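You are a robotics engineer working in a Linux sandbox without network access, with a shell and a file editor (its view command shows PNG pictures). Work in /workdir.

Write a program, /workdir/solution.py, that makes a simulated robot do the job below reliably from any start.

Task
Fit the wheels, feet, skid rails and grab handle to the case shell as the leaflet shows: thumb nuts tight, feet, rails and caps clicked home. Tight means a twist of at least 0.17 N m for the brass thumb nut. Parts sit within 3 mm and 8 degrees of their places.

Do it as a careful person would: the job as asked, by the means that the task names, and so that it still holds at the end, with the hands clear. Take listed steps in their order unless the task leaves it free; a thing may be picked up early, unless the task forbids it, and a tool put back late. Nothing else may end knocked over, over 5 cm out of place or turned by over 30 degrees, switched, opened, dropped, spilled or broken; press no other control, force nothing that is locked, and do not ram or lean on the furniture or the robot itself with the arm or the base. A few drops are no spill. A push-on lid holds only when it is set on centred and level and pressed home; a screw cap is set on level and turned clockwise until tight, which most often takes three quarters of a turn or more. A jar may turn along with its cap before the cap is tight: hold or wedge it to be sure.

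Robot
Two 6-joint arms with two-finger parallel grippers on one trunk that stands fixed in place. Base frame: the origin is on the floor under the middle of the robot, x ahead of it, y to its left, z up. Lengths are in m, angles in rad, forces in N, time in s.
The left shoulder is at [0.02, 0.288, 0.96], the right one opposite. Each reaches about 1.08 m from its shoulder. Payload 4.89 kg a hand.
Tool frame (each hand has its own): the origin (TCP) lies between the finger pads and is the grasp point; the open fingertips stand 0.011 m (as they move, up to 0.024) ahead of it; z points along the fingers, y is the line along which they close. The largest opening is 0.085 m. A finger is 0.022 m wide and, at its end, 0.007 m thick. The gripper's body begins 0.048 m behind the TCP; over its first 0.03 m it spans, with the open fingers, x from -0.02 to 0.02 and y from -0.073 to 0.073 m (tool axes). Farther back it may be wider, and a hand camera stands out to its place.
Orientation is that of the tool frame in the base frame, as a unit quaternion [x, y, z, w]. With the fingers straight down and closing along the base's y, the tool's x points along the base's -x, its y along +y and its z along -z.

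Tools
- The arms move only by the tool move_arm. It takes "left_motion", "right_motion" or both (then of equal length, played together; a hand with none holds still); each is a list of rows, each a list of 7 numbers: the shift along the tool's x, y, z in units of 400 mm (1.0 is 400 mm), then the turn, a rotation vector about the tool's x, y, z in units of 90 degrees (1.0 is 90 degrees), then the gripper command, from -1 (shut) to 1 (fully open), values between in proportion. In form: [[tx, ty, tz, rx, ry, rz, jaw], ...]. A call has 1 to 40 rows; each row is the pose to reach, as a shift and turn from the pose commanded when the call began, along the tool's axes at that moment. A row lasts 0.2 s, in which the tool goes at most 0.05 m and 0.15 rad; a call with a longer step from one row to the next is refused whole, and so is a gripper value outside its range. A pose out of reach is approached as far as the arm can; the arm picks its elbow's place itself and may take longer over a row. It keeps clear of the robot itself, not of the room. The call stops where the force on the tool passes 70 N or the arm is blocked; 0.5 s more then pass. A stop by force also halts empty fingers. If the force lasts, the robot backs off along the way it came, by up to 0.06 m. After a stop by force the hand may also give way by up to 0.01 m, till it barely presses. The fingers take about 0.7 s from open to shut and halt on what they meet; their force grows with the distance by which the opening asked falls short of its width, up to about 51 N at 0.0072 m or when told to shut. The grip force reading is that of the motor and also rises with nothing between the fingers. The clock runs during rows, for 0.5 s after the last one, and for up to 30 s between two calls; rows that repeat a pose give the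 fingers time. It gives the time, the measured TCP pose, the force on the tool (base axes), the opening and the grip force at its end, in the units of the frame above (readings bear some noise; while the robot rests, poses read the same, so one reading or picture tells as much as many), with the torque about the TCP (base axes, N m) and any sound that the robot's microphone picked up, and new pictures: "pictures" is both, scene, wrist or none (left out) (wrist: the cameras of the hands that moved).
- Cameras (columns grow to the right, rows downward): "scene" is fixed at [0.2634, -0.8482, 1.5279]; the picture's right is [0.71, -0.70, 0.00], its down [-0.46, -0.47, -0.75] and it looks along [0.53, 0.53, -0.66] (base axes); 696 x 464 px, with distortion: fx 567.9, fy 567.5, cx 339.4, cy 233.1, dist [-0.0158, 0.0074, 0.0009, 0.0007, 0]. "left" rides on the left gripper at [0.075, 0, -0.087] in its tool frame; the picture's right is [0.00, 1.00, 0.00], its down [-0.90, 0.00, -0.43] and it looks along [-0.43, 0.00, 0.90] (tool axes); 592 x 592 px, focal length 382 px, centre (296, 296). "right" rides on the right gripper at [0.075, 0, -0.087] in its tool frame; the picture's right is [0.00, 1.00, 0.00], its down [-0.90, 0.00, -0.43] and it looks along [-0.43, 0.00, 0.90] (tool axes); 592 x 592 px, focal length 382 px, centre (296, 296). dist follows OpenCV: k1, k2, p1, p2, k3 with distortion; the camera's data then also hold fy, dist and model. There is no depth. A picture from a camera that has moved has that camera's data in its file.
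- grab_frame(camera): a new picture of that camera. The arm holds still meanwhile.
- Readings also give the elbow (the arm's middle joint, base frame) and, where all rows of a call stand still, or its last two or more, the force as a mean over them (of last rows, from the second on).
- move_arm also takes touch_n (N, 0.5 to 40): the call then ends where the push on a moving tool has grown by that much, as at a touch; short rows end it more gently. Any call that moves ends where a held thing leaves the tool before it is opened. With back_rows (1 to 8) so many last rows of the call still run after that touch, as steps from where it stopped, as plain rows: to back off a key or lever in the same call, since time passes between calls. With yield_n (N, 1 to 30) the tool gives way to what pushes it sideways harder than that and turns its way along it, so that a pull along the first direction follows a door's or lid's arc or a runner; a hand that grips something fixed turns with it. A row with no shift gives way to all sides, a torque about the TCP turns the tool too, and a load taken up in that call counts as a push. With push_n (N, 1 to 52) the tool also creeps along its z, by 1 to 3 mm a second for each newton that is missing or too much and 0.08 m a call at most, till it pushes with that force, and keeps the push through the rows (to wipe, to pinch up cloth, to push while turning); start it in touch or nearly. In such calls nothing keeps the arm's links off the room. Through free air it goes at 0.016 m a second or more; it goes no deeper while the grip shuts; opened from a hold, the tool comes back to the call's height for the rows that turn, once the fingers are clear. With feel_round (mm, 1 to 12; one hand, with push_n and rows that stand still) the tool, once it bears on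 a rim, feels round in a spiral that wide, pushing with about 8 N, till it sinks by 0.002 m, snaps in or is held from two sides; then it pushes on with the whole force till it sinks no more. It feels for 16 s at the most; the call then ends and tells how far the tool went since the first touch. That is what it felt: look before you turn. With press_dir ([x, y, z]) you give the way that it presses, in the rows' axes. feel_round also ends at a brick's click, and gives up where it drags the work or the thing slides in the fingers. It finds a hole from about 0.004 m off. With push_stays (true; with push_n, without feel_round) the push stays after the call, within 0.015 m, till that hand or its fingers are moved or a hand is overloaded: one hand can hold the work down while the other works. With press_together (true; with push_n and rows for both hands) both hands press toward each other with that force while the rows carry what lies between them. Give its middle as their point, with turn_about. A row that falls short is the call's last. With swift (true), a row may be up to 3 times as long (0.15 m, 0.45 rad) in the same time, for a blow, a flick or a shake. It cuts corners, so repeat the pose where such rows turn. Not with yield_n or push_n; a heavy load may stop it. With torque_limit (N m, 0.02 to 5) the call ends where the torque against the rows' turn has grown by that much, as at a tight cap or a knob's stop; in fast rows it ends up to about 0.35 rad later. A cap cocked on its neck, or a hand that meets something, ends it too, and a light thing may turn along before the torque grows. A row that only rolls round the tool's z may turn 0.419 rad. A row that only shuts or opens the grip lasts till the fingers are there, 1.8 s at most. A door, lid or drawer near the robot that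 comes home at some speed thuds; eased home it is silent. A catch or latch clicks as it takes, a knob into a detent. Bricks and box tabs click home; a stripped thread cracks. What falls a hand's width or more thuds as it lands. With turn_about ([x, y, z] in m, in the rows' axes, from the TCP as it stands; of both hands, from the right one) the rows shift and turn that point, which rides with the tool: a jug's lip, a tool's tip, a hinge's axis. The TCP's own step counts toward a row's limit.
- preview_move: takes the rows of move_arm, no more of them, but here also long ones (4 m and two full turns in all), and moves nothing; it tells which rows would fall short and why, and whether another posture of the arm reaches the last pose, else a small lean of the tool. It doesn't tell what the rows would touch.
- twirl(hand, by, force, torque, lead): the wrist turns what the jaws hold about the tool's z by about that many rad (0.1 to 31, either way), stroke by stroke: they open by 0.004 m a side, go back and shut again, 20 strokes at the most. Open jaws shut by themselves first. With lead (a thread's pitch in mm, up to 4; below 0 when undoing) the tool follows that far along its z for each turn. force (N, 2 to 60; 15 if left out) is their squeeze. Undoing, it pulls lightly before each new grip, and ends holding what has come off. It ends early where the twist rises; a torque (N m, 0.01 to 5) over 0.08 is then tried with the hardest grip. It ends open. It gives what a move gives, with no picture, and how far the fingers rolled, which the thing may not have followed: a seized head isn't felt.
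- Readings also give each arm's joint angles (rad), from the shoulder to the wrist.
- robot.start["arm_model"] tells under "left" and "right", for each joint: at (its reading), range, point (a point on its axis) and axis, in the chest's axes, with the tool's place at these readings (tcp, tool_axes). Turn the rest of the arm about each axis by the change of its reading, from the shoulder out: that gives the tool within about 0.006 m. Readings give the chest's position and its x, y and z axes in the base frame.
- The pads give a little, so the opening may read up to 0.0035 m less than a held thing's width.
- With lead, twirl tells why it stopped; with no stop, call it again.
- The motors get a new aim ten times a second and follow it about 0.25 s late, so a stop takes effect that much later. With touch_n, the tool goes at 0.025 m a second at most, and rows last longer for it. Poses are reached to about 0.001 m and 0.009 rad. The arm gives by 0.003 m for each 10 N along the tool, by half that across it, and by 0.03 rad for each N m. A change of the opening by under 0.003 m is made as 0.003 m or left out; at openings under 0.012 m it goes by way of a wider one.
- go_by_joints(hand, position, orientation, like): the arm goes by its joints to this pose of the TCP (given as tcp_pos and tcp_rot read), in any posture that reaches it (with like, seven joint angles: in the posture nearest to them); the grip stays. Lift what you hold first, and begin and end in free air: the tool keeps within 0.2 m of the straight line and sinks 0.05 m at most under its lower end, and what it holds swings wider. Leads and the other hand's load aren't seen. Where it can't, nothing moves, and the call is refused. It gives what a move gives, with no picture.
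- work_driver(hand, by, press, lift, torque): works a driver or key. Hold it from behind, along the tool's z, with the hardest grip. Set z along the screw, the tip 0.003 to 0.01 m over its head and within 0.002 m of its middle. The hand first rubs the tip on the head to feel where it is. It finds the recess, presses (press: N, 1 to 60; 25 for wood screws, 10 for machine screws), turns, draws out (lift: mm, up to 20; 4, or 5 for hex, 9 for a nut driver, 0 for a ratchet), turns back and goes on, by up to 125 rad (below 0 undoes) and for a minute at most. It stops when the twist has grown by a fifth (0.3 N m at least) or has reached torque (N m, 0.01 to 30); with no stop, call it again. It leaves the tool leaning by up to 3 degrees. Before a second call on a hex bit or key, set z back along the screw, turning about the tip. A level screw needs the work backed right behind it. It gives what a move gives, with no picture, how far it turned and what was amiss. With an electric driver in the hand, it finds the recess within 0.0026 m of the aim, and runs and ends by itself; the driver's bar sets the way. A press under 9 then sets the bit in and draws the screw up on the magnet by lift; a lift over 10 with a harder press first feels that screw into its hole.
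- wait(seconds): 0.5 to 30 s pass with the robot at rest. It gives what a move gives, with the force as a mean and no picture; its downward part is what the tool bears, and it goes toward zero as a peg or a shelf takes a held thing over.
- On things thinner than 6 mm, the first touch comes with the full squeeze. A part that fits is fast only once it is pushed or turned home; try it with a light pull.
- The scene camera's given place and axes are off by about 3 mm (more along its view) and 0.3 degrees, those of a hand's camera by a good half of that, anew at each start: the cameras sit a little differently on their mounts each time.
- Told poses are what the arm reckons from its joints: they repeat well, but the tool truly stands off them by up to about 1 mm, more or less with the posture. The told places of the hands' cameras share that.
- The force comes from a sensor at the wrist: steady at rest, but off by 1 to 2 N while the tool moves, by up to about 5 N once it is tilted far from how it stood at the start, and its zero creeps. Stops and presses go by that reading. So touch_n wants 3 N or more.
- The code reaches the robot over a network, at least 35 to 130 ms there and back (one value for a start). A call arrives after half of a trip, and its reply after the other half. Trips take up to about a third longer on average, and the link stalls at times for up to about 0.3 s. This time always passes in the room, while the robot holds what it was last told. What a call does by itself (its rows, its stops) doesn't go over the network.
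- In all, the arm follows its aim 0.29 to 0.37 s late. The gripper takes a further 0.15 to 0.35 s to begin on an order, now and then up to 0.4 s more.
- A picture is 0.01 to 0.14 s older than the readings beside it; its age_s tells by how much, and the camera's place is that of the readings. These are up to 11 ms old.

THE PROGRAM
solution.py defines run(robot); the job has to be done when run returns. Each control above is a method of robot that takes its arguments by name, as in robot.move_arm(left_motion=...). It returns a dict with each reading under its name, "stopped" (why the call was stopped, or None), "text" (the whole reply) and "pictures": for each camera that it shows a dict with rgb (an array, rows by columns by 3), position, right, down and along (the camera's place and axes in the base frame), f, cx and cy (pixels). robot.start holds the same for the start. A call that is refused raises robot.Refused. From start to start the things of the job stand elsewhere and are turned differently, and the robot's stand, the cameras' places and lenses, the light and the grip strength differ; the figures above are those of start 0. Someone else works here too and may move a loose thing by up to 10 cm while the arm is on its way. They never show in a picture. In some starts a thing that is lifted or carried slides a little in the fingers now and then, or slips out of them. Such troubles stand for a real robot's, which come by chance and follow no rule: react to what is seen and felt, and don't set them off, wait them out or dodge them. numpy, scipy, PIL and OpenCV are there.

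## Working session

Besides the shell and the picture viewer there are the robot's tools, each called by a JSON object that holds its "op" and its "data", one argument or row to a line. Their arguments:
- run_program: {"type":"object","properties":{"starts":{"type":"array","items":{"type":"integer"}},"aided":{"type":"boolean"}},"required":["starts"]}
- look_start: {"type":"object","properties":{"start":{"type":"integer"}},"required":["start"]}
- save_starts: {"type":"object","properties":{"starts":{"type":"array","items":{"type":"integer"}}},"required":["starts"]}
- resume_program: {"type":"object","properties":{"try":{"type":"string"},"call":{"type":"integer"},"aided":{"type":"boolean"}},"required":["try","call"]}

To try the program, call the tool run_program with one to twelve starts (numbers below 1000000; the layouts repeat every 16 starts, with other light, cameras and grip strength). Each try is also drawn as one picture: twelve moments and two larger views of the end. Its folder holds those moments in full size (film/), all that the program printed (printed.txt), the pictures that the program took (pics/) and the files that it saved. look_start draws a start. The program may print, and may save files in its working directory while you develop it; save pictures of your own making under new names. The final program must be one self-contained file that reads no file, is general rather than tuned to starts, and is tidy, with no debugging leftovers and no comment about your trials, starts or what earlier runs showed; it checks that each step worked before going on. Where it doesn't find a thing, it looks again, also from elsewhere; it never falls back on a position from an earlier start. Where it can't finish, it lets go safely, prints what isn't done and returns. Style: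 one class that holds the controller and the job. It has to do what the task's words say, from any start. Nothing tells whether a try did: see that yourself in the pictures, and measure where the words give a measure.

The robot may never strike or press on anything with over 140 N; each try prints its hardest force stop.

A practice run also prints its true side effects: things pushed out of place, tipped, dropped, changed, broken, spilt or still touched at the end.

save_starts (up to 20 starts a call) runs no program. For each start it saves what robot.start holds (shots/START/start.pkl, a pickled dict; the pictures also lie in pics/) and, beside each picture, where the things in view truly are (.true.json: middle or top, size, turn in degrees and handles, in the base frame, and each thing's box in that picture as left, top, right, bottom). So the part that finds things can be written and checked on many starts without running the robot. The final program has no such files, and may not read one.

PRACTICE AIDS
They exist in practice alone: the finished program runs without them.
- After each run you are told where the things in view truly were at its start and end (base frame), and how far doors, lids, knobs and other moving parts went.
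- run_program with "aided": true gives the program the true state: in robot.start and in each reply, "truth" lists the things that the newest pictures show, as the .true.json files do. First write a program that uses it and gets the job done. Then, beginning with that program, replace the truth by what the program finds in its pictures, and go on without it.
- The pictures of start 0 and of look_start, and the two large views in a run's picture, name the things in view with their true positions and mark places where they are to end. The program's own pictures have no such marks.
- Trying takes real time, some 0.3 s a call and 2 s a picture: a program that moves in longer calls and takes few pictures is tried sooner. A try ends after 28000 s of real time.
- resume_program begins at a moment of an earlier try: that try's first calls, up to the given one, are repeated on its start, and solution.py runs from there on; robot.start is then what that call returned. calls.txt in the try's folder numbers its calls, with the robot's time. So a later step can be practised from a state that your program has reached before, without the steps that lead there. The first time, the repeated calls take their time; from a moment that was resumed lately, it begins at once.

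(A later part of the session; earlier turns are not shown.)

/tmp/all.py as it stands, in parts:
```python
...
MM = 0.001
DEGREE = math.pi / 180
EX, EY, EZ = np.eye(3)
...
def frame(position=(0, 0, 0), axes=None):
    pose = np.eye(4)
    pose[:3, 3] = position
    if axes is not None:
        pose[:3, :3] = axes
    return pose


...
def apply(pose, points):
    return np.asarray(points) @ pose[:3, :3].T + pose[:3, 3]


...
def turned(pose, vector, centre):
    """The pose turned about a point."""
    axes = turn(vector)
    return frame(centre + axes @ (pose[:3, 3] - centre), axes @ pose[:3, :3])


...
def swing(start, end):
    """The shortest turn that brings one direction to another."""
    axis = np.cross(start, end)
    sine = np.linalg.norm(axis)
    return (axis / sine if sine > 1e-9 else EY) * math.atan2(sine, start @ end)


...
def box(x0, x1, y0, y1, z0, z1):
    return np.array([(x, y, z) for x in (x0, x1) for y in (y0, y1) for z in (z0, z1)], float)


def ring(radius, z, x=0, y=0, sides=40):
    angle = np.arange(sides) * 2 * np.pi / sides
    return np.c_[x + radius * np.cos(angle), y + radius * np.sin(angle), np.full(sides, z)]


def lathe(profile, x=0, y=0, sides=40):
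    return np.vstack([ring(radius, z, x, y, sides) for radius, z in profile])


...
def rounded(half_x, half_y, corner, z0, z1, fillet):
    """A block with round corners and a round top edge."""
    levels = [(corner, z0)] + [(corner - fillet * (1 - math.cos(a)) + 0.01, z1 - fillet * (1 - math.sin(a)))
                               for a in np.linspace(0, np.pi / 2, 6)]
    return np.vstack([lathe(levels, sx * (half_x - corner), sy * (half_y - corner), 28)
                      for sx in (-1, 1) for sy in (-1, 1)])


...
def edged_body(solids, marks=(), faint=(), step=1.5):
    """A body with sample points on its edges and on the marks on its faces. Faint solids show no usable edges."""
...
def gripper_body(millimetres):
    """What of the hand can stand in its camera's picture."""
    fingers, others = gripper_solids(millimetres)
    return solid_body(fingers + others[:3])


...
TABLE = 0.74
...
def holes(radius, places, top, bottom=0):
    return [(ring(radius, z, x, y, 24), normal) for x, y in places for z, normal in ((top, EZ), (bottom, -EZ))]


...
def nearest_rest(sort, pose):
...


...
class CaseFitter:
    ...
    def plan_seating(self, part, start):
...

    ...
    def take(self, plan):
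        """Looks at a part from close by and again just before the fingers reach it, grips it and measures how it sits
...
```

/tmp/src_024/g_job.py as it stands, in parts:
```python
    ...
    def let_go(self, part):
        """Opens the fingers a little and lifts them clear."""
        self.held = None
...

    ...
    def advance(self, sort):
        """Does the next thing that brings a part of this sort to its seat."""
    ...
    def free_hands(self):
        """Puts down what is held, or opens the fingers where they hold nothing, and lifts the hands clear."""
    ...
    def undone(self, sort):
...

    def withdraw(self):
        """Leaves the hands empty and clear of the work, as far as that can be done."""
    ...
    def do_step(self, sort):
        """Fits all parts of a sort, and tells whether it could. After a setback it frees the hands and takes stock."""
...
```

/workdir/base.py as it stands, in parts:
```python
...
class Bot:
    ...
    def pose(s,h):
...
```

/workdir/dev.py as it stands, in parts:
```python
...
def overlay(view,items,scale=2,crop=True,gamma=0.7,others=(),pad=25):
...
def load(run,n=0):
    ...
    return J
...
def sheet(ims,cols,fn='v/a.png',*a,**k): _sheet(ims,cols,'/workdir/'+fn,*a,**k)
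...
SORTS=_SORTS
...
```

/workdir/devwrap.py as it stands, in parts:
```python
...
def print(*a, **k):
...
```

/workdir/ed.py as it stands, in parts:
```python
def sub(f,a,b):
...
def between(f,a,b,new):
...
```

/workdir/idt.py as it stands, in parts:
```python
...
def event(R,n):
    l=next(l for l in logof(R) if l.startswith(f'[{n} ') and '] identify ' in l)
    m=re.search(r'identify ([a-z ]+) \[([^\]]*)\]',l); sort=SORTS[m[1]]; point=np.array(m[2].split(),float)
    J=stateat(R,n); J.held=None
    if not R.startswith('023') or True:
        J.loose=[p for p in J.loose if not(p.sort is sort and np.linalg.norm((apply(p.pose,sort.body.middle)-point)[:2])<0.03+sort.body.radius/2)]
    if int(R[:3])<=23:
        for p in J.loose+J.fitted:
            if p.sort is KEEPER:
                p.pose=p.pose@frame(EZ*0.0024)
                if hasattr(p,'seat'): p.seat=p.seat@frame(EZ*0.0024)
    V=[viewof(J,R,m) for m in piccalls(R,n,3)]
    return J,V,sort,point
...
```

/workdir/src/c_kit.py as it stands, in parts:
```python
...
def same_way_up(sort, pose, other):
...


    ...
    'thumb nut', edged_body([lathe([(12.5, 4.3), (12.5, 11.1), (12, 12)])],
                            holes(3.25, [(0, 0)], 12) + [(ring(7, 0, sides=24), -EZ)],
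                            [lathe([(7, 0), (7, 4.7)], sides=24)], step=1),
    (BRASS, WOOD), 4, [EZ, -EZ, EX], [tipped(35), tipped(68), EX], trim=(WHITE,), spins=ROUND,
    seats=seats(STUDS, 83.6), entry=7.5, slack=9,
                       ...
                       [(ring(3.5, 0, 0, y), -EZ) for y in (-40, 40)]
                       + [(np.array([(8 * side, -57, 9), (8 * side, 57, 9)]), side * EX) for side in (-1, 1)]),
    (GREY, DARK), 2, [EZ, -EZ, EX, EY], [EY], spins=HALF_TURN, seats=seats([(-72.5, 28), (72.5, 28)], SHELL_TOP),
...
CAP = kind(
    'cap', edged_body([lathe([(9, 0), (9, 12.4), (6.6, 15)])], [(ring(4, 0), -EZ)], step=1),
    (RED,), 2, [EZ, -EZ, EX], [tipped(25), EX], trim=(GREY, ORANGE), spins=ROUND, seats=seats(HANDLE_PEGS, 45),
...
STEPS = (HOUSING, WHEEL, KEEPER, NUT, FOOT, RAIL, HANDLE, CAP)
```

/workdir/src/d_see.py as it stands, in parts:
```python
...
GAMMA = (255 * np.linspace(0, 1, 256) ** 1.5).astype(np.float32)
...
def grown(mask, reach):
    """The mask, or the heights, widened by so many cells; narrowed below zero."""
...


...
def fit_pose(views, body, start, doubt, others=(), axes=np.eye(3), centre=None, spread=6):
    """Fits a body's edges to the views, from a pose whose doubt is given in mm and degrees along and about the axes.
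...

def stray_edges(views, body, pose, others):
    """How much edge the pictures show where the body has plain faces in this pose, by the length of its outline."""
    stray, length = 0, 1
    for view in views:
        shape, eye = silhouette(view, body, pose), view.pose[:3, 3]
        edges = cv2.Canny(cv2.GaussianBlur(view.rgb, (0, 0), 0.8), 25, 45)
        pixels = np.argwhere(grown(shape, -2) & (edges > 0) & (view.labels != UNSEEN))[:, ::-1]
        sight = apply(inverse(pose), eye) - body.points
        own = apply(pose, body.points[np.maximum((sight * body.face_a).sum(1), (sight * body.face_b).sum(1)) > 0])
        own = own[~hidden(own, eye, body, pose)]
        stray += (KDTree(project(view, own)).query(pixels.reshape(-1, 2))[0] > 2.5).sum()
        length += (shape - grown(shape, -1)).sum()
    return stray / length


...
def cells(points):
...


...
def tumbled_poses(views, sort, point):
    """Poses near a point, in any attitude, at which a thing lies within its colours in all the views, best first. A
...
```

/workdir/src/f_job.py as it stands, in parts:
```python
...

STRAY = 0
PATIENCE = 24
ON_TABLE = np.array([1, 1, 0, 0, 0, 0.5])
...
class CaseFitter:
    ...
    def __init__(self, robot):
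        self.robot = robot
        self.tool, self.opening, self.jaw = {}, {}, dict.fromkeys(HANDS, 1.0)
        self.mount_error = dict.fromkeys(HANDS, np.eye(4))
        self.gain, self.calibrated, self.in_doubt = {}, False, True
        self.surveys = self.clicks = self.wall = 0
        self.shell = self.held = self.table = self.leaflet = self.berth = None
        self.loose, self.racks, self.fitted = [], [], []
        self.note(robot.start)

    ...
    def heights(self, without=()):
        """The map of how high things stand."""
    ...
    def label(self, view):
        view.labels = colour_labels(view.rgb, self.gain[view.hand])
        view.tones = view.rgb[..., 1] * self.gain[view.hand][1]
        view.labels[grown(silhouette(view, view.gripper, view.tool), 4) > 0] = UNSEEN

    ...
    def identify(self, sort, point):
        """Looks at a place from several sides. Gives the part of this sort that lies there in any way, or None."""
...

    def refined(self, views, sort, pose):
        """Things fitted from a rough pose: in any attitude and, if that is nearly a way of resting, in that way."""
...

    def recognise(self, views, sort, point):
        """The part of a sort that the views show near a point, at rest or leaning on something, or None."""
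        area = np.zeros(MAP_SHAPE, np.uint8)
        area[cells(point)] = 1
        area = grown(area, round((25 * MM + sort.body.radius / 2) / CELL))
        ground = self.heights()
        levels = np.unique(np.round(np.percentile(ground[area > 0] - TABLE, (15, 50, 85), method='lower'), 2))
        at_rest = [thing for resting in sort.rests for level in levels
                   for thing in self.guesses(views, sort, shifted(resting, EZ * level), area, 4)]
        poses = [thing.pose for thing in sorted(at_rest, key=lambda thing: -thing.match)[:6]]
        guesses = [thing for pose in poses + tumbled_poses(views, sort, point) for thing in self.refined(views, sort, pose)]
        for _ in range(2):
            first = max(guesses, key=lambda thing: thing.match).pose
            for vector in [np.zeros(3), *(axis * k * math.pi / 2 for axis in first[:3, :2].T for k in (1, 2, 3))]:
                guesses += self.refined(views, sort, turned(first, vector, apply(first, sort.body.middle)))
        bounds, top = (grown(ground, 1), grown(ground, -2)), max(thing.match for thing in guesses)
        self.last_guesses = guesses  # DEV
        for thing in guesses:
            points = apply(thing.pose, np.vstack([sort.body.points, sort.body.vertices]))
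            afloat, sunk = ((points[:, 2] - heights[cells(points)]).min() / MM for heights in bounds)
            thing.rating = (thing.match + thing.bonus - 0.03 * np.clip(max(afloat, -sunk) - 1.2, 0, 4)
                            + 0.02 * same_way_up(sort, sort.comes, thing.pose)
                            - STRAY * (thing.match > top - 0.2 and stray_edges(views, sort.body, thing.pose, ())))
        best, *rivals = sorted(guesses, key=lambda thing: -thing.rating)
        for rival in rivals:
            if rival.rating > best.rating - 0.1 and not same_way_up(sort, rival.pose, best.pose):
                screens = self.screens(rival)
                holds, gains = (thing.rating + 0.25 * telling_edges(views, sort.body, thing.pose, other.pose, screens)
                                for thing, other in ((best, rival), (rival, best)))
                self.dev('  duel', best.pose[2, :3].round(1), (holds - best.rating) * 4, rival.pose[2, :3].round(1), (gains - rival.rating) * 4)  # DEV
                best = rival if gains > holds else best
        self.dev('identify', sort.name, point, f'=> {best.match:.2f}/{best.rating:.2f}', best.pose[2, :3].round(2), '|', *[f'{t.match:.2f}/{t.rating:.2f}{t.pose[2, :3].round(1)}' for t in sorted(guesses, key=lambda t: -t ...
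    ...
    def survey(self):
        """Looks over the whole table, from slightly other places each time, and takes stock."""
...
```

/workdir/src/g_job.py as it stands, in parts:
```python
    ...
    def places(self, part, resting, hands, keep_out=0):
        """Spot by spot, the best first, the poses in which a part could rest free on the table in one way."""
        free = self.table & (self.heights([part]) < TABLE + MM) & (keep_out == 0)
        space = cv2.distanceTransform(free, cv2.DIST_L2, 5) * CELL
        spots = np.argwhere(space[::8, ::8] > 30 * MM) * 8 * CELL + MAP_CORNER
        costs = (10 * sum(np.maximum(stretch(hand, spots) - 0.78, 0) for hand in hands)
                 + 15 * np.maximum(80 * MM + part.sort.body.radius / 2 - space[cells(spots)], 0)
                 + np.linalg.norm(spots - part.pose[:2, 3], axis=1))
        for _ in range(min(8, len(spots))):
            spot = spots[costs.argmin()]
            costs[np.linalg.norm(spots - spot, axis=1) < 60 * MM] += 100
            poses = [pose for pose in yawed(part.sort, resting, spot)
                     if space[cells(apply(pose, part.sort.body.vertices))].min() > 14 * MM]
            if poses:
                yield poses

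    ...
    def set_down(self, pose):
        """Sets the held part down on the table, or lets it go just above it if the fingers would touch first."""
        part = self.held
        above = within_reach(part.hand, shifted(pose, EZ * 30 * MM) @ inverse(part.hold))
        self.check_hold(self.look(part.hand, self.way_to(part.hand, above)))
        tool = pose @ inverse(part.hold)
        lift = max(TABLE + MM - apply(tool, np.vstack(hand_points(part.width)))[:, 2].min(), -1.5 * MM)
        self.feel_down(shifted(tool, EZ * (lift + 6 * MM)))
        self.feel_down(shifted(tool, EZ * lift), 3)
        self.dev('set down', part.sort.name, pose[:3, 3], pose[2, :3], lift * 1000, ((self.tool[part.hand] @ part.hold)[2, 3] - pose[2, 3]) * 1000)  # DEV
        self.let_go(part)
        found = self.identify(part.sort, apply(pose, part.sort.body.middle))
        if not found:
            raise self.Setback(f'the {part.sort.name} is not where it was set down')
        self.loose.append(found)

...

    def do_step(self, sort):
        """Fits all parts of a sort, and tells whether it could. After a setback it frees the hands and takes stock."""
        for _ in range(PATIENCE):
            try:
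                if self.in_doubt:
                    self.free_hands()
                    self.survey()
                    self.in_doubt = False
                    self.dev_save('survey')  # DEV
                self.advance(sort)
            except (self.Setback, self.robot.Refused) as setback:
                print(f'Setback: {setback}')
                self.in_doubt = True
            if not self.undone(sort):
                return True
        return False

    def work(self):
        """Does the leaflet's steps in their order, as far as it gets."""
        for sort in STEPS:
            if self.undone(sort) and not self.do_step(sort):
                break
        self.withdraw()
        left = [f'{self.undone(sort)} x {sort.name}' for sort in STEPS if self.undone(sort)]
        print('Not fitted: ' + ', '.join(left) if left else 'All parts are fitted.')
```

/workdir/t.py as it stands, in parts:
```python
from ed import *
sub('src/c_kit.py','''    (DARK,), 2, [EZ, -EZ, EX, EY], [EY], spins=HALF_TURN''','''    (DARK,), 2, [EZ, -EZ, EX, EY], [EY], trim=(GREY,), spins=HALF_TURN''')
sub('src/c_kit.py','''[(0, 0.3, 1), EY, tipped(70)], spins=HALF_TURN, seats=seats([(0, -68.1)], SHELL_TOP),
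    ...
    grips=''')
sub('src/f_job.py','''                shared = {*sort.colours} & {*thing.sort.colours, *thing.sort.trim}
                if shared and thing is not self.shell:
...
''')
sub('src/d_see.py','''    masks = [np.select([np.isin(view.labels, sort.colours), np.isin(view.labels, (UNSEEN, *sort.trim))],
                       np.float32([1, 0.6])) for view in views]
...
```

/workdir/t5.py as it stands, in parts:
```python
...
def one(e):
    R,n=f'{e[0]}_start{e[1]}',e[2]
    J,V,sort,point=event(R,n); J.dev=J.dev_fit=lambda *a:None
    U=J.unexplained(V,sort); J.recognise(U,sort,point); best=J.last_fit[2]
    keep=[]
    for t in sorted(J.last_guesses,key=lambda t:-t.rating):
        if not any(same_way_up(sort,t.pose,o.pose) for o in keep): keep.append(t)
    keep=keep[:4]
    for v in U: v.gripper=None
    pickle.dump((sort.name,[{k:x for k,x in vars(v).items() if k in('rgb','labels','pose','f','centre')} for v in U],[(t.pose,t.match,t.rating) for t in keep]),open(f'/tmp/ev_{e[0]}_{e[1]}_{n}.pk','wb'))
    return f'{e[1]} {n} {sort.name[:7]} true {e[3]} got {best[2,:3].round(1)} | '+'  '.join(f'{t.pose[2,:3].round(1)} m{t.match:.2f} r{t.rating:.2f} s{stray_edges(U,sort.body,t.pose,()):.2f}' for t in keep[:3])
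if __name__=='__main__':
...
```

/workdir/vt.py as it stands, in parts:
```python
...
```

```bash
cd /workdir && cat > t6.py <<'E'
from dev import *
def ev(tag):
    name,V,G=pickle.load(open(f'/tmp/ev_{tag}.pk','rb')); V=[Record(**v,gripper=gripper_body(85),tool=frame((9,9,9))) for v in V]
    for v in V: v.image=GAMMA[v.rgb]
    return SORTS[name],V,G
if __name__=='__main__':
    ims=[]
    for tag in sys.argv[1:]:
        sort,V,G=ev(tag)
        for v in V:
            im=overlay(v,[(sort.body,G[0][0])],scale=1,pad=8); f=310/max(im.shape[:2])
            ims.append(overlay(v,[(sort.body,G[0][0])],scale=f,pad=8,gamma=1))
    sheet(ims,6,gamma=1)
E
python t6.py 024_50_138 024_52_143 024_53_311 024_54_332 024_52_218 024_54_651 024_49_498 024_49_510
```

```text
(no output)
```

View /workdir/v/a.png

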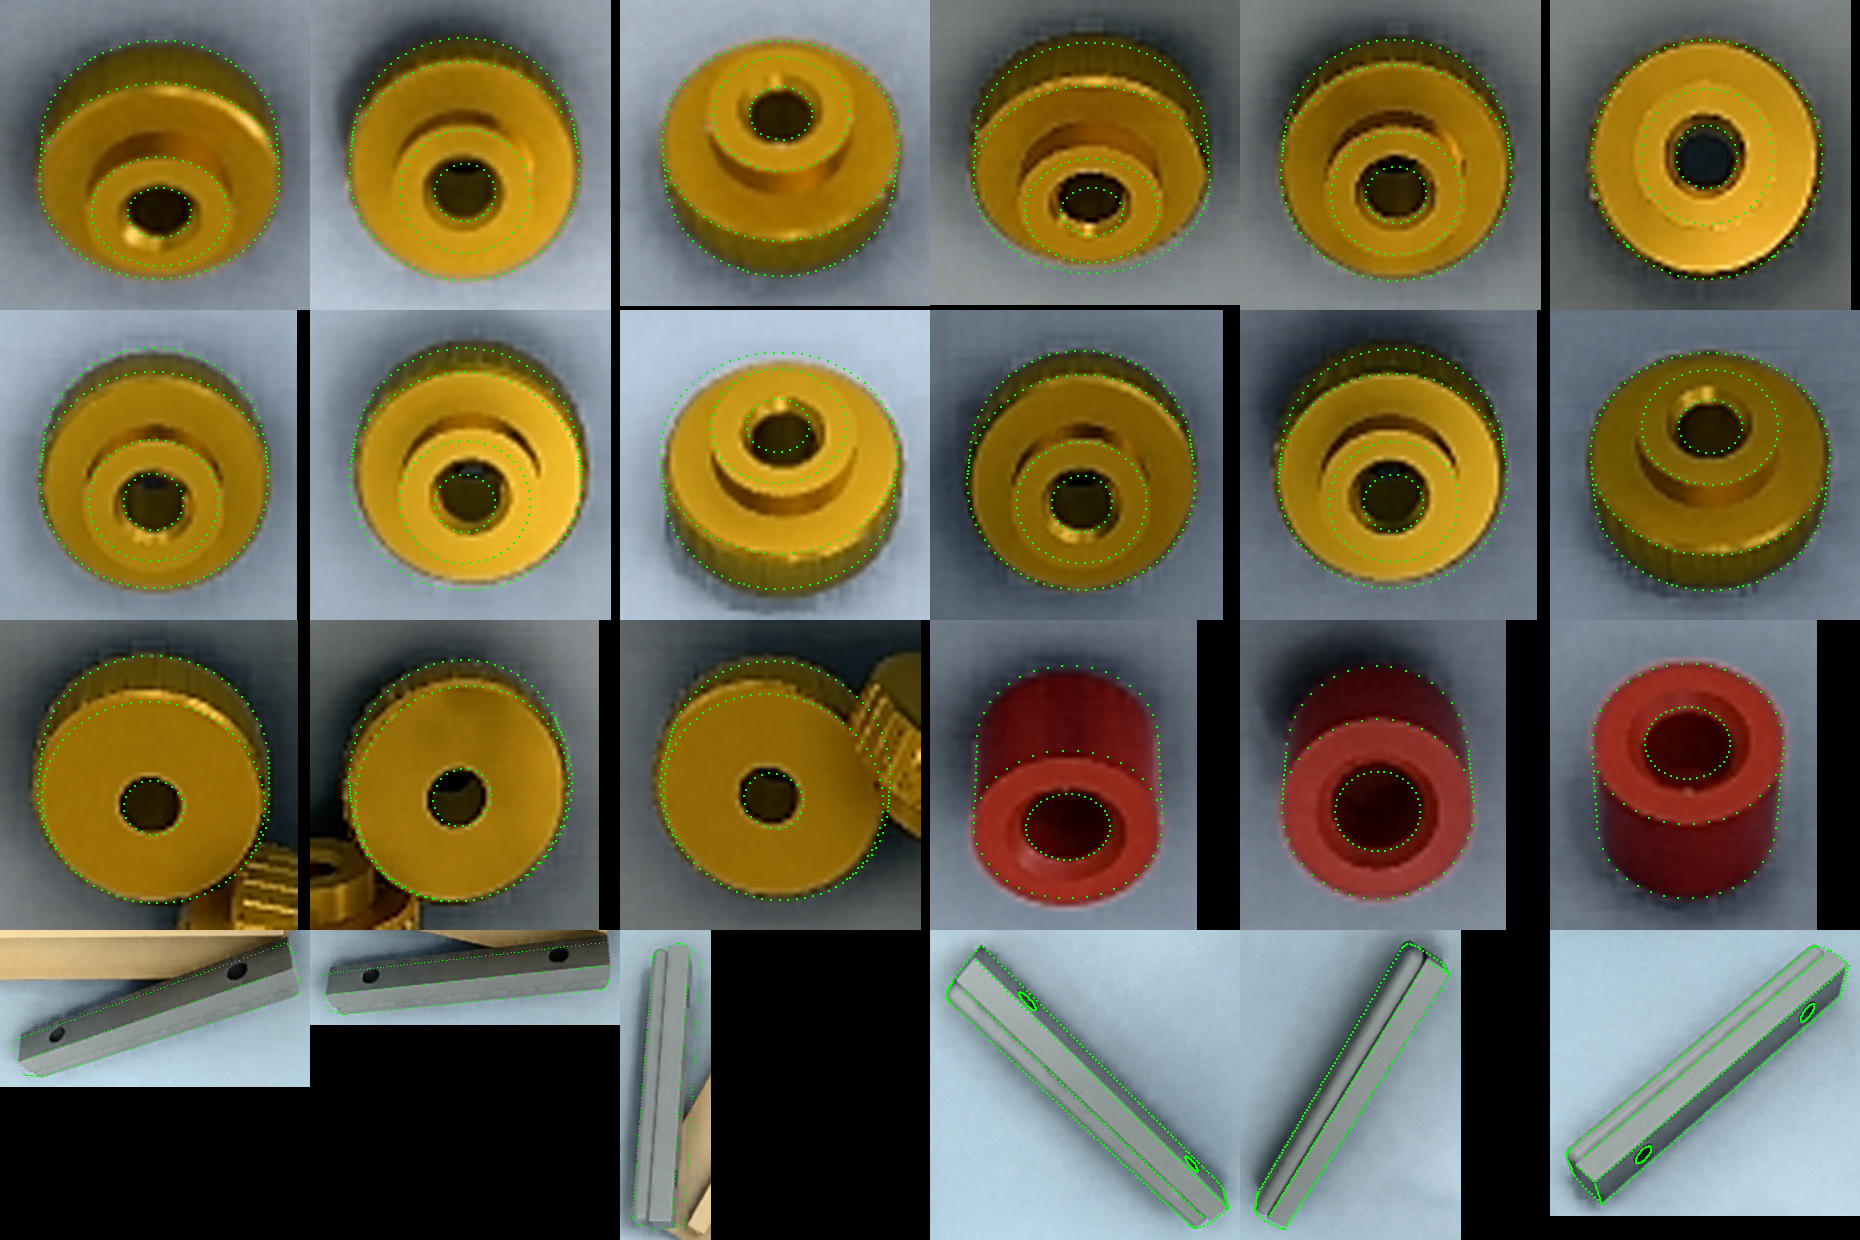

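```bash
cd /workdir && cat > t7.py <<'E'
from t6 import *
def score(body,tags,single=True):
    out=[]
    for tag in tags:
        sort,V,G=EVS[tag]
        p,e=fit_pose(V,body,G[0][0],(2,2,2,0,0,1),spread=4)
        low=(apply(p,body.vertices)[:,2].min()-TABLE)*1000
        es=[fit_pose([v],body,p,(1,1,1,0,0,.3),spread=3)[1] for v in V]
        out.append((e,np.mean(es),low,stray_edges(V,body,p,())))
    return np.mean(out,0)
INV='024_50_138 024_52_143 024_53_311 024_54_332 023_37_184'.split(); UP='024_52_40 024_53_329 023_36_154'.split()
CI='024_54_651 024_54_664'.split(); RS='024_49_510 024_49_599 024_49_2192 024_49_2281 024_49_2384'.split(); RU='024_50_366 023_41_79 023_47_133 023_47_146'.split()
EVS={t:ev(t) for t in INV+UP+CI+RS+RU}
def nut(face=12.5,z=4.3,ch=0.7,boss=7,csk=0,foot=0):
    prof=([(face,z),(12.5,z+ch)] if face<12.5 else [(12.5,z)])+[(12.5,11.1),(12,12)]
    return edged_body([lathe(prof)],holes(3.25,[(0,0)],12)+[(ring(boss,0,sides=24),-EZ)]+([(ring(csk,0,sides=24),-EZ)] if csk else [])+([(ring(boss+.1,z,sides=24),-EZ)] if foot else []),[lathe([(boss,0),(boss,4.7)],sides=24)],step=1)
for kw in [{},dict(boss=7.5),dict(boss=7.25),dict(boss=7.5,csk=4.4),dict(boss=7.5,csk=4.4,foot=1),dict(boss=7.5,csk=4.4,foot=1,face=12),dict(boss=7.5,csk=4.4,foot=1,face=11.7),dict(boss=7.5,csk=4.4,foot=1,face=11.7,z=4),dict(boss=7.5,foot=1,face=11.7,z=4,ch=1),dict(boss=7.25,foot=1,face=11.7,z=4,ch=1,csk=4.2)]:
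    b=nut(**kw); print(kw,score(b,INV),score(b,UP))
for r in (4,5,5.3,5.6,5.9):
    print('cap',r,score(edged_body([lathe([(9,0),(9,12.4),(6.6,15)])],[(ring(r,0),-EZ)],step=1),CI))
for z in (None,8.5,9,9.5,10,10.5,11):
    b=edged_body([np.vstack([box(-8,8,-60,60,0,9),rounded(8,60,3,9,15.7,3)])],[(ring(3.5,0,0,y),-EZ) for y in(-40,40)]+([(np.array([(8*s,-57,z),(8*s,57,z)]),s*EX) for s in(-1,1)] if z else []))
    print('rail',z,score(b,RS),score(b,RU))
E
python t7.py
```

```text
{} [ 0.62  0.68 -0.73  0.58] [ 0.68  0.79 -0.26  0.07]
{'boss': 7.5} [ 0.67  0.75 -0.52  0.45] [ 0.68  0.79 -0.26  0.07]
{'boss': 7.25} [ 0.65  0.72 -0.67  0.51] [ 0.68  0.79 -0.26  0.07]
{'boss': 7.5, 'csk': 4.4} [ 0.67  0.78 -0.54  0.35] [ 0.68  0.79 -0.26  0.07]
{'boss': 7.5, 'csk': 4.4, 'foot': 1} [ 0.67  0.76 -0.44  0.13] [ 0.68  0.79 -0.26  0.07]
{'boss': 7.5, 'csk': 4.4, 'foot': 1, 'face': 12} [ 0.67  0.75 -0.32  0.09] [ 0.66  0.8  -0.35  0.08]
{'boss': 7.5, 'csk': 4.4, 'foot': 1, 'face': 11.7} [ 0.64  0.72 -0.18  0.09] [ 0.66  0.8  -0.35  0.08]
{'boss': 7.5, 'csk': 4.4, 'foot': 1, 'face': 11.7, 'z': 4} [ 0.65  0.74 -0.34  0.09] [ 0.67  0.8  -0.33  0.08]
{'boss': 7.5, 'foot': 1, 'face': 11.7, 'z': 4, 'ch': 1} [ 0.63  0.71 -0.19  0.18] [ 0.66  0.8  -0.35  0.08]
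{'boss': 7.25, 'foot': 1, 'face': 11.7, 'z': 4, 'ch': 1, 'csk': 4.2} [ 0.61  0.7  -0.36  0.1 ] [ 0.66  0.8  -0.35  0.08]
cap 4 [0.76 0.82 0.33 0.46]
cap 5 [0.73 0.78 0.4  0.21]
cap 5.3 [0.77 0.83 0.5  0.28]
cap 5.6 [0.82 0.89 0.56 0.32]
cap 5.9 [0.8  0.87 0.49 0.36]
rail None [0.69 0.78 7.55 0.95] [ 0.67  0.76 -0.13  0.2 ]
rail 8.5 [0.76 0.82 7.59 0.39] [0.66 0.72 0.6  0.04]
rail 9 [0.74 0.79 7.71 0.31] [0.66 0.73 0.51 0.06]
rail 9.5 [0.69 0.73 8.11 0.21] [0.67 0.73 0.33 0.07]
rail 10 [0.74 0.82 7.62 0.33] [0.69 0.73 0.11 0.08]
rail 10.5 [0.7  0.8  7.71 0.39] [0.66 0.72 0.18 0.12]
rail 11 [0.66 0.7  8.07 0.49] [0.67 0.72 0.25 0.13]
```

```bash
cd /workdir && python - <<'E'
from ed import *
sub('src/d_see.py','def stray_edges(views, body, pose, others):','def stray_edges(views, body, pose):')
sub('src/d_see.py','    return stray / length\n','    return min(stray / length, 1)\n')
sub('src/c_kit.py',"(8 * side, -57, 9), (8 * side, 57, 9)","(8 * side, -57, 10), (8 * side, 57, 10)")
sub('src/c_kit.py',"""                            holes(3.25, [(0, 0)], 12) + [(ring(7, 0, sides=24), -EZ)],
                            [lathe([(7, 0), (7, 4.7)], sides=24)], step=1),""","""                            holes(3.25, [(0, 0)], 12)
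                            + [(ring(radius, z, sides=24), -EZ) for radius, z in ((4.4, 0), (7.5, 0), (7.6, 4.3))],
                            [lathe([(7.5, 0), (7.5, 4.7)], sides=24)], step=1),""")
sub('src/c_kit.py',"""[(ring(4, 0), -EZ)], step=1),""","""[(ring(4, 0), -EZ), (ring(5.6, 0), -EZ)], step=1),""")
sub('src/f_job.py',"STRAY = 0\nPATIENCE = 24","PATIENCE = 20")
between('src/f_job.py',"        poses = [thing.pose for thing in sorted(at_rest","        best, *rivals",'''        poses = [thing.pose for thing in sorted(at_rest, key=lambda thing: -thing.match)[:6]]
        poses += tumbled_poses(views, sort, point)
        bounds, guesses = (grown(ground, 1), grown(ground, -2)), []
        for angle in (90, 45, 0):
            guesses += [self.rated(views, thing, bounds) for pose in poses for thing in self.refined(views, sort, pose)]
            first = max(guesses, key=lambda thing: thing.rating).pose
            poses = [turned(first, axis * degrees * DEGREE, apply(first, sort.body.middle))
                     for axis in first[:3, :2].T for degrees in range(0, 360, angle or 360)]
        self.last_guesses = guesses  # DEV
''')
sub('src/f_job.py',"    def recognise(self",'''    @staticmethod
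    def rated(views, thing, bounds):
        """Rates a guess by its match, less for edges that it leaves unexplained and for lying above or within the
        ground, which is given by its upper and lower bounds."""
        sort = thing.sort
        points = apply(thing.pose, np.vstack([sort.body.points, sort.body.vertices]))
        afloat, sunk = ((points[:, 2] - heights[cells(points)]).min() / MM for heights in bounds)
        thing.rating = (thing.match + thing.bonus - 0.03 * np.clip(max(afloat, -sunk) - 1.2, 0, 4)
                        + 0.02 * same_way_up(sort, sort.comes, thing.pose)
                        - 0.2 * (stray_edges(views, sort.body, thing.pose) if thing.match > 0.4 else 1))
        return thing

    def recognise(self''')
sub('src/f_job.py',"        view.tones = view.rgb[..., 1] * self.gain[view.hand][1]\n","")
# spots vary from one set-down to the next
sub('src/g_job.py',"""                 + np.linalg.norm(spots - part.pose[:2, 3], axis=1))
""","""                 + np.linalg.norm(spots - part.pose[:2, 3], axis=1)
                 + sum(0.15 * (np.linalg.norm(spots - spot, axis=1) < 50 * MM) for spot in self.used_spots))
""")
sub('src/g_job.py',"""        self.let_go(part)
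        found = self.identify(""","""        self.let_go(part)
        self.used_spots.append(pose[:2, 3])
        found = self.identify(""")
sub('src/f_job.py',"self.loose, self.racks, self.fitted = [], [], []","self.loose, self.racks, self.fitted, self.used_spots = [], [], [], []")
between('src/g_job.py',"    def do_step(self","        self.withdraw()",'''    def fit_one(self, sort):
        """Fits one more part of a sort, and tells whether it could. After a setback it frees the hands and takes
        stock."""
        undone, self.used_spots = self.undone(sort), []
        for _ in range(PATIENCE):
            try:
                if self.in_doubt:
                    self.free_hands()
                    self.survey()
                    self.in_doubt = False
                    self.dev_save('survey')  # DEV
                self.advance(sort)
            except (self.Setback, self.robot.Refused) as setback:
                print(f'Setback: {setback}')
                self.in_doubt = True
            if self.undone(sort) < undone:
                return True
        return False

    def work(self):
        """Does the leaflet's steps in their order, as far as it gets."""
        for sort in STEPS:
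            while self.undone(sort) and self.fit_one(sort):
                pass
            if self.undone(sort):
                break
''')
E
sed -i 's/stray_edges(U,sort.body,t.pose,())/stray_edges(U,sort.body,t.pose)/' t5.py; sed -i 's/<0.03+sort.body.radius\/2)\]/<0.012+sort.body.radius\/2)]/' idt.py; sed -n '/def recognise/,/return best if/p' src/f_job.py; time python t5.py
```

```text
    def recognise(self, views, sort, point):
        """The part of a sort that the views show near a point, at rest or leaning on something, or None."""
        area = np.zeros(MAP_SHAPE, np.uint8)
        area[cells(point)] = 1
        area = grown(area, round((25 * MM + sort.body.radius / 2) / CELL))
        ground = self.heights()
        levels = np.unique(np.round(np.percentile(ground[area > 0] - TABLE, (15, 50, 85), method='lower'), 2))
        at_rest = [thing for resting in sort.rests for level in levels
                   for thing in self.guesses(views, sort, shifted(resting, EZ * level), area, 4)]
        poses = [thing.pose for thing in sorted(at_rest, key=lambda thing: -thing.match)[:6]]
        poses += tumbled_poses(views, sort, point)
        bounds, guesses = (grown(ground, 1), grown(ground, -2)), []
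        for angle in (90, 45, 0):
            guesses += [self.rated(views, thing, bounds) for pose in poses for thing in self.refined(views, sort, pose)]
            first = max(guesses, key=lambda thing: thing.rating).pose
            poses = [turned(first, axis * degrees * DEGREE, apply(first, sort.body.middle))
                     for axis in first[:3, :2].T for degrees in range(0, 360, angle or 360)]
        self.last_guesses = guesses  # DEV
        best, *rivals = sorted(guesses, key=lambda thing: -thing.rating)
        for rival in rivals:
            if rival.rating > best.rating - 0.1 and not same_way_up(sort, rival.pose, best.pose):
                screens = self.screens(rival)
                holds, gains = (thing.rating + 0.25 * telling_edges(views, sort.body, thing.pose, other.pose, screens)
                                for thing, other in ((best, rival), (rival, best)))
                self.dev('  duel', best.pose[2, :3].round(1), (holds - best.rating) * 4, rival.pose[2, :3].round(1), (gains - rival.rating) * 4)  # DEV
                best = rival if gains > holds else best
        self.dev('identify', sort.name, point, f'=> {best.match:.2f}/{best.rating:.2f}', best.pose[2, :3].round(2), '|', *[f'{t.match:.2f}/{t.rating:.2f}{t.pose[2, :3].round(1)}' for t in sorted(guesses, key=lambda t: -t.rating) if not same_way_up(sort, t.pose, best.pose)][:2])  # DEV
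        self.last_fit = (views, sort.body, best.pose, self.screens(best), best.match, best.rating); self.dev_fit('identified', best, best.pose, 0)  # DEV
        return best if best.match > 0.6 else None
49 498 rail true x got [-1. 0.1 -0.1] | [-1. 0.1 -0.1] m0.83 r0.72 s0.27 [ 0.2 0.1 -1. ] m0.78 r0.65 s0.40 [ 0.9 0.1 -0.5] m0.74 r0.65 s0.14
49 510 rail true x got [1. 0 0.] | [1. 0 0.] m0.71 r0.62 s0.45 [0 0 1.] m0.63 r0.45 s1.00 [ 0 0 -1.] m0.64 r0.44 s1.00
49 599 rail true x got [1. 0 0.] | [1. 0 0.] m0.77 r0.72 s0.22 [-0.1 0 1. ] m0.75 r0.59 s0.62 [-1. 0 -0.2] m0.60 r0.45 s0.38
49 2192 rail true x got [1. 0 0.] | [1. 0 0.] m0.79 r0.73 s0.32 [-0.4 0 0.9] m0.76 r0.64 s0.33 [0 0 1.] m0.68 r0.56 s0.69
49 2281 rail true x got [-1. 0 -0.] | [-1. 0 -0.] m0.71 r0.70 s0.06 [ 0.2 0 1. ] m0.66 r0.56 s0.32 [-0.5 0 0.9] m0.69 r0.47 s0.75
49 2384 rail true x got [-1. 0 -0.] | [-1. 0 -0.] m0.76 r0.70 s0.31 [ 0.3 0 1. ] m0.76 r0.53 s0.54 [-0.6 0 0.8] m0.69 r0.49 s0.59
50 366 rail true z got [0 0 1.] | [0 0 1.] m0.77 r0.79 s0.00 [0.4 0 0.9] m0.76 r0.66 s0.25 [ 1. 0 -0.] m0.61 r0.57 s0.20
41 79 rail true z got [0 0 1.] | [0 0 1.] m0.81 r0.82 s0.04 [-0.4 0 0.9] m0.81 r0.71 s0.24 [ 1. 0 0.1] m0.71 r0.62 s0.11
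47 133 rail true z got [0 0 1.] | [0 0 1.] m0.77 r0.76 s0.12 [-0.4 0 0.9] m0.74 r0.63 s0.32 [ 1. 0 -0.1] m0.67 r0.53 s0.20
47 146 rail true z got [0 0 1.] | [0 0 1.] m0.78 r0.76 s0.18 [-0.5 0 0.9] m0.76 r0.60 s0.36 [-1. 0 -0.1] m0.67 r0.54 s0.26
50 138 thumb n true - got [ 0 0 -1.] | [ 0 0 -1.] m0.83 r0.82 s0.06 [ 0.2 -0.2 -1. ] m0.68 r0.52 s0.40 [0 0 1.] m0.83 r0.51 s1.00
52 143 thumb n true - got [ 0 0 -1.] | [ 0 0 -1.] m0.80 r0.78 s0.12 [0 0 1.] m0.83 r0.48 s1.00 [ 1. 0 0.] m0.50 r0.45 s0.22
53 311 thumb n true - got [0 0 -1.] | [0 0 -1.] m0.72 r0.68 s0.21 [0 0 1.] m0.69 r0.51 s1.00 [-0.3 0 -0.9] m0.66 r0.46 s0.54
54 332 thumb n true - got [ 0 0 -1.] | [ 0 0 -1.] m0.83 r0.81 s0.08 [0 0 1.] m0.81 r0.49 s1.00 [ 0.3 0.4 -0.9] m0.70 r0.44 s0.53
37 184 thumb n true - got [ 0 0 -1.] | [ 0 0 -1.] m0.85 r0.82 s0.16 [0 0 1.] m0.87 r0.55 s1.00 [ 0 0.6 -0.8] m0.68 r0.44 s0.32
52 40 thumb n true z got [0 0 1.] | [0 0 1.] m0.88 r0.90 s0.02 [0 0 -1.] m0.71 r0.65 s0.05 [0.1 0.4 0.9] m0.75 r0.62 s0.36
53 329 thumb n true z got [0 0 1.] | [0 0 1.] m0.79 r0.81 s0.01 [ 0 0 -1.] m0.67 r0.59 s0.12 [-0.5 0.1 -0.9] m0.62 r0.52 s0.22
36 154 thumb n true z got [0 0 1.] | [0 0 1.] m0.78 r0.77 s0.19 [-0.2 -0.1 1. ] m0.74 r0.64 s0.27 [-0.1 -0.5 0.9] m0.70 r0.60 s0.24
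52 218 thumb n true x got [-0.7 -0.7 0 ] | [-0.7 -0.7 0 ] m0.77 r0.75 s0.12 [-0.7 -0.5 -0.5] m0.56 r0.43 s0.40 [-0.7 -0.6 0.4] m0.58 r0.40 s0.49
54 651 cap true - got [0 0 -1.] | [0 0 -1.] m0.84 r0.83 s0.06 [ 0 -1. 0.] m0.70 r0.70 s0.02 [ 0 0 1.] m0.83 r0.68 s0.61
54 664 cap true - got [0 0 -1.] | [0 0 -1.] m0.85 r0.84 s0.06 [-0.7 -0.7 0 ] m0.72 r0.72 s0.00 [0 0 1.] m0.86 r0.71 s0.58
54 628 cap true z got [0 0 1.] | [0 0 1.] m0.86 r0.83 s0.00 [ 0.5 0.9 0 ] m0.69 r0.69 s0.02 [0 0 -1.] m0.78 r0.69 s0.07
54 694 cap true z got [ 0 0 1.] | [ 0 0 1.] m0.89 r0.86 s0.00 [0 0 -1.] m0.80 r0.72 s0.09 [ 1. 0 0.] m0.70 r0.69 s0.01
53 94 cap true z got [0 0 1.] | [0 0 1.] m0.90 r0.92 s0.00 [0 0 -1.] m0.81 r0.69 s0.14 [ 1. 0 -0.] m0.69 r0.68 s0.04
36 181 cap true z got [ 0 0 1.] | [ 0 0 1.] m0.79 r0.81 s0.00 [ 1. 0 -0.] m0.67 r0.67 s0.04 [ 0 0 -1.] m0.68 r0.63 s0.22
54 571 cap true x got [ 0 1. -0.] | [ 0 1. -0.] m0.85 r0.85 s0.00 [0.1 0.8 0.6] m0.65 r0.59 s0.05 [0 -0.5 -0.9] m0.66 r0.58 s0.19
53 35 housing true z got [0 0 1.] | [0 0 1.] m0.82 r0.76 s0.12 [0 0 -1.] m0.80 r0.70 s0.19 [-1. 0 -0.] m0.75 r0.45 s1.00
33 49 housing true z got [0 0 1.] | [0 0 1.] m0.81 r0.81 s0.10 [ 0 0 -1.] m0.78 r0.74 s0.20 [ 1. 0 -0.] m0.74 r0.48 s1.00
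36 250 housing true ? got [0 0 -1.] | [0 0 -1.] m0.86 r0.85 s0.04 [0 0 1.] m0.83 r0.83 s0.09 [-1. 0 -0.] m0.66 r0.46 s1.00
37 71 housing true z got [ 0 0 1.] | [ 0 0 1.] m0.80 r0.79 s0.17 [ 0 0 -1.] m0.78 r0.73 s0.25 [ 1. 0 -0.] m0.68 r0.48 s1.00
39 42 housing true z got [0 0 1.] | [0 0 1.] m0.86 r0.85 s0.17 [ 0 0 -1.] m0.86 r0.81 s0.25 [-1. 0 0.] m0.67 r0.47 s1.00
41 262 housing true ? got [0 0 -1.] | [0 0 -1.] m0.70 r0.67 s0.14 [0 0 1.] m0.68 r0.66 s0.20 [-1. 0 0.] m0.67 r0.47 s1.00
42 34 housing true z got [0 0 1.] | [0 0 1.] m0.86 r0.86 s0.09 [0 0 -1.] m0.84 r0.80 s0.20 [1. 0 0.] m0.64 r0.42 s1.00
47 50 housing true z got [0 0 1.] | [0 0 1.] m0.70 r0.68 s0.22 [ 0 0 -1.] m0.67 r0.61 s0.30 [ 1. 0 0.] m0.75 r0.47 s1.00
36 93 housing true x got [ 1. 0 0.] | [ 1. 0 0.] m0.83 r0.79 s0.18 [ 0 0 1.] m0.57 r0.52 s0.31 [0 0 -1.] m0.57 r0.51 s0.33
39 89 housing true x got [ 1. 0 -0.] | [ 1. 0 -0.] m0.80 r0.68 s0.57 [ 0 0 1.] m0.58 r0.46 s0.72 [0 0 -1.] m0.59 r0.44 s0.74
real	5m0.057s
user	9m51.529s
sys	0m1.437s
```

```bash
cd /workdir && python t6.py 024_49_498 024_49_510 024_49_599 024_49_2192 024_49_2281 024_49_2384; cat > t2.py <<'E'
from idt import *
def show(p): return f'{p.part.sort.name} {p.hand} cost {p.cost:.2f} w{p.pinch.width*1000:.0f} up {p.start[2,:3].round(2)} -> {p.target[2,:3].round(2)} at {p.target[:2,3].round(2)} tool z {p.take[:3,2].round(2)}'
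for a in sys.argv[1:]:
    r,s,n=a.split('_'); R,n=f'{r}_start{s}',int(n)
    J,V,sort,point=event(R,n); J.dev=J.dev_fit=lambda *a:None
    part=Record(sort=sort,pose=pickle.load(open(f'/tmp/ev_{a}.pk','rb'))[2][0][0]); J.loose.append(part)
    J.fitted=[p for p in J.fitted if p.sort is not sort][:] + [p for p in J.fitted if p.sort is sort][:sort.count-1]
    print(a,sort.name)
    for _ in range(5):
        t=time.time(); p=J.plan_seating(part,part.pose)
        if np.isfinite(p.cost): print('    seat',show(p)); break
        for f in (J.staging_plans,J.clearing_plans):
            p=next((p for p in f(part) if np.isfinite(p.cost)),None); print('    ',f.__name__,p and show(p),f'{time.time()-t:.1f}s')
            if p: break
        if not p: break
        so=p.part.sort; res=nearest_rest(so,p.target); up=max((p.target@s for s in so.spins),key=lambda q:q[2,:3]@res[2,:3])
        q=turned(up,swing(up[:3,:3]@res[2,:3],EZ),apply(up,so.body.middle)); q[2,3]-=apply(q,so.body.vertices)[:,2].min()-TABLE
        p.part.pose=q; J.used_spots.append(q[:2,3])
E
python t2.py 024_50_138 024_52_143 024_53_311 024_54_332 023_37_184 024_49_498 024_49_510 024_49_2192 024_49_2281 024_54_651
```

```text
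024_50_138 thumb nut
     staging_plans thumb nut right cost 5.36 w24 up [ 0. -0. -1.] -> [0.93 0.   0.37] at [ 0.75 -0.51] tool z [ 0.23 -0.83 -0.5 ] 2.9s
     staging_plans thumb nut right cost 2.90 w24 up [1. 0. 0.] -> [0. 0. 1.] at [ 0.74 -0.18] tool z [ 0.41  0.41 -0.82] 0.3s
    seat thumb nut right cost 0.00 w24 up [0. 0. 1.] -> [-0.  0.  1.] at [ 0.8  -0.07] tool z [ 0.  0. -1.]
024_52_143 thumb nut
     staging_plans thumb nut right cost 4.93 w24 up [ 0. -0. -1.] -> [-0.93 -0.    0.37] at [ 0.7  -0.46] tool z [-0.42  0.76 -0.5 ] 3.4s
     staging_plans thumb nut right cost 2.85 w24 up [-1. -0.  0.] -> [0. 0. 1.] at [0.65 0.13] tool z [ 0.45  0.45 -0.77] 0.3s
    seat thumb nut right cost 0.01 w24 up [0. 0. 1.] -> [-0. -0.  1.] at [ 0.74 -0.2 ] tool z [ 0.  0. -1.]
024_53_311 thumb nut
     staging_plans thumb nut left cost 5.30 w24 up [ 0. -0. -1.] -> [-0.93 -0.    0.37] at [0.74 0.21] tool z [-0.45 -0.74 -0.5 ] 3.0s
     staging_plans thumb nut left cost 1.16 w24 up [1. 0. 0.] -> [0.57 0.   0.82] at [0.69 0.19] tool z [ 0.    0.5  -0.87] 3.7s
    seat thumb nut left cost 0.00 w24 up [-0.  0.  1.] -> [-0. -0.  1.] at [0.71 0.07] tool z [-0. -0. -1.]
024_54_332 thumb nut
     staging_plans thumb nut right cost 4.91 w24 up [-0.  0. -1.] -> [-0.93 -0.    0.37] at [0.71 0.16] tool z [ 0.63 -0.59 -0.5 ] 3.2s
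     staging_plans thumb nut left cost 1.19 w24 up [-1. -0.  0.] -> [-0.57 -0.    0.82] at [0.71 0.4 ] tool z [-0.3   0.3  -0.91] 2.8s
    seat thumb nut left cost 0.00 w24 up [-0. -0.  1.] -> [-0. -0.  1.] at [0.82 0.04] tool z [-0. -0. -1.]
023_37_184 thumb nut
     staging_plans thumb nut right cost 0.47 w24 up [ 0. -0. -1.] -> [-0.  0. -1.] at [ 0.71 -0.51] tool z [-0. -0. -1.] 13.7s
     staging_plans thumb nut right cost 5.29 w24 up [-0. -0. -1.] -> [-0.93 -0.    0.37] at [ 0.72 -0.56] tool z [-0.61 -0.61 -0.5 ] 2.7s
     staging_plans thumb nut right cost 2.84 w24 up [-1. -0.  0.] -> [0. 0. 1.] at [ 0.66 -0.06] tool z [-0.5  -0.5  -0.71] 0.3s
    seat thumb nut left cost 0.00 w24 up [0. 0. 1.] -> [ 0. -0.  1.] at [0.8  0.09] tool z [ 0.  0. -1.]
024_49_498 rail
     staging_plans rail left cost 3.64 w16 up [ 0.99 -0.08 -0.14] -> [ 0. -1.  0.] at [0.85 0.42] tool z [ 0.26 -0.73 -0.63] 1.4s
     staging_plans rail left cost 3.01 w16 up [-0.  1.  0.] -> [0. 0. 1.] at [0.78 0.21] tool z [ 0.5   0.   -0.87] 0.6s
    seat rail left cost 0.34 w16 up [0. 0. 1.] -> [ 0. -0.  1.] at [ 0.75 -0.14] tool z [ 0.  0. -1.]
024_49_510 rail
     staging_plans rail left cost 3.16 w16 up [1. 0. 0.] -> [ 0. -1.  0.] at [0.77 0.23] tool z [-0.46 -0.45 -0.77] 1.2s
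     staging_plans rail left cost 2.99 w16 up [ 0. -1. -0.] -> [0. 0. 1.] at [0.74 0.18] tool z [-0.41  0.41 -0.82] 0.6s
    seat rail left cost 0.25 w16 up [0. 0. 1.] -> [-0.  0.  1.] at [ 0.75 -0.14] tool z [ 0.  0. -1.]
024_49_2192 rail
     staging_plans rail right cost 3.29 w16 up [1. 0. 0.] -> [0. 1. 0.] at [ 0.77 -0.54] tool z [ 0.5  -0.03 -0.87] 1.3s
     staging_plans rail right cost 3.06 w16 up [0. 1. 0.] -> [0. 0. 1.] at [ 0.81 -0.58] tool z [-0.57  0.   -0.82] 0.6s
    seat rail right cost 0.22 w16 up [0. 0. 1.] -> [ 0. -0.  1.] at [ 0.75 -0.14] tool z [ 0.    0.09 -1.  ]
024_49_2281 rail
     staging_plans rail right cost 3.33 w16 up [-1. -0. -0.] -> [0. 1. 0.] at [ 0.78 -0.54] tool z [-0.57  0.01 -0.82] 1.4s
     staging_plans rail right cost 3.02 w16 up [0. 1. 0.] -> [0. 0. 1.] at [ 0.82 -0.58] tool z [ 0.5  -0.   -0.87] 0.6s
    seat rail right cost 0.22 w16 up [0. 0. 1.] -> [ 0. -0.  1.] at [ 0.75 -0.14] tool z [ 0.    0.09 -1.  ]
024_54_651 cap
     staging_plans cap right cost 3.23 w18 up [-0. -0. -1.] -> [-1. -0.  0.] at [ 0.77 -0.5 ] tool z [ 0.2  -0.68 -0.71] 3.8s
     staging_plans cap right cost 1.66 w18 up [1. 0. 0.] -> [0.42 0.   0.91] at [ 0.79 -0.54] tool z [ 0.24 -0.24 -0.94] 1.3s
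    seat cap right cost 0.41 w18 up [-0. -0.  1.] -> [0. 0. 1.] at [ 0.66 -0.03] tool z [-0. -0. -1.]
```

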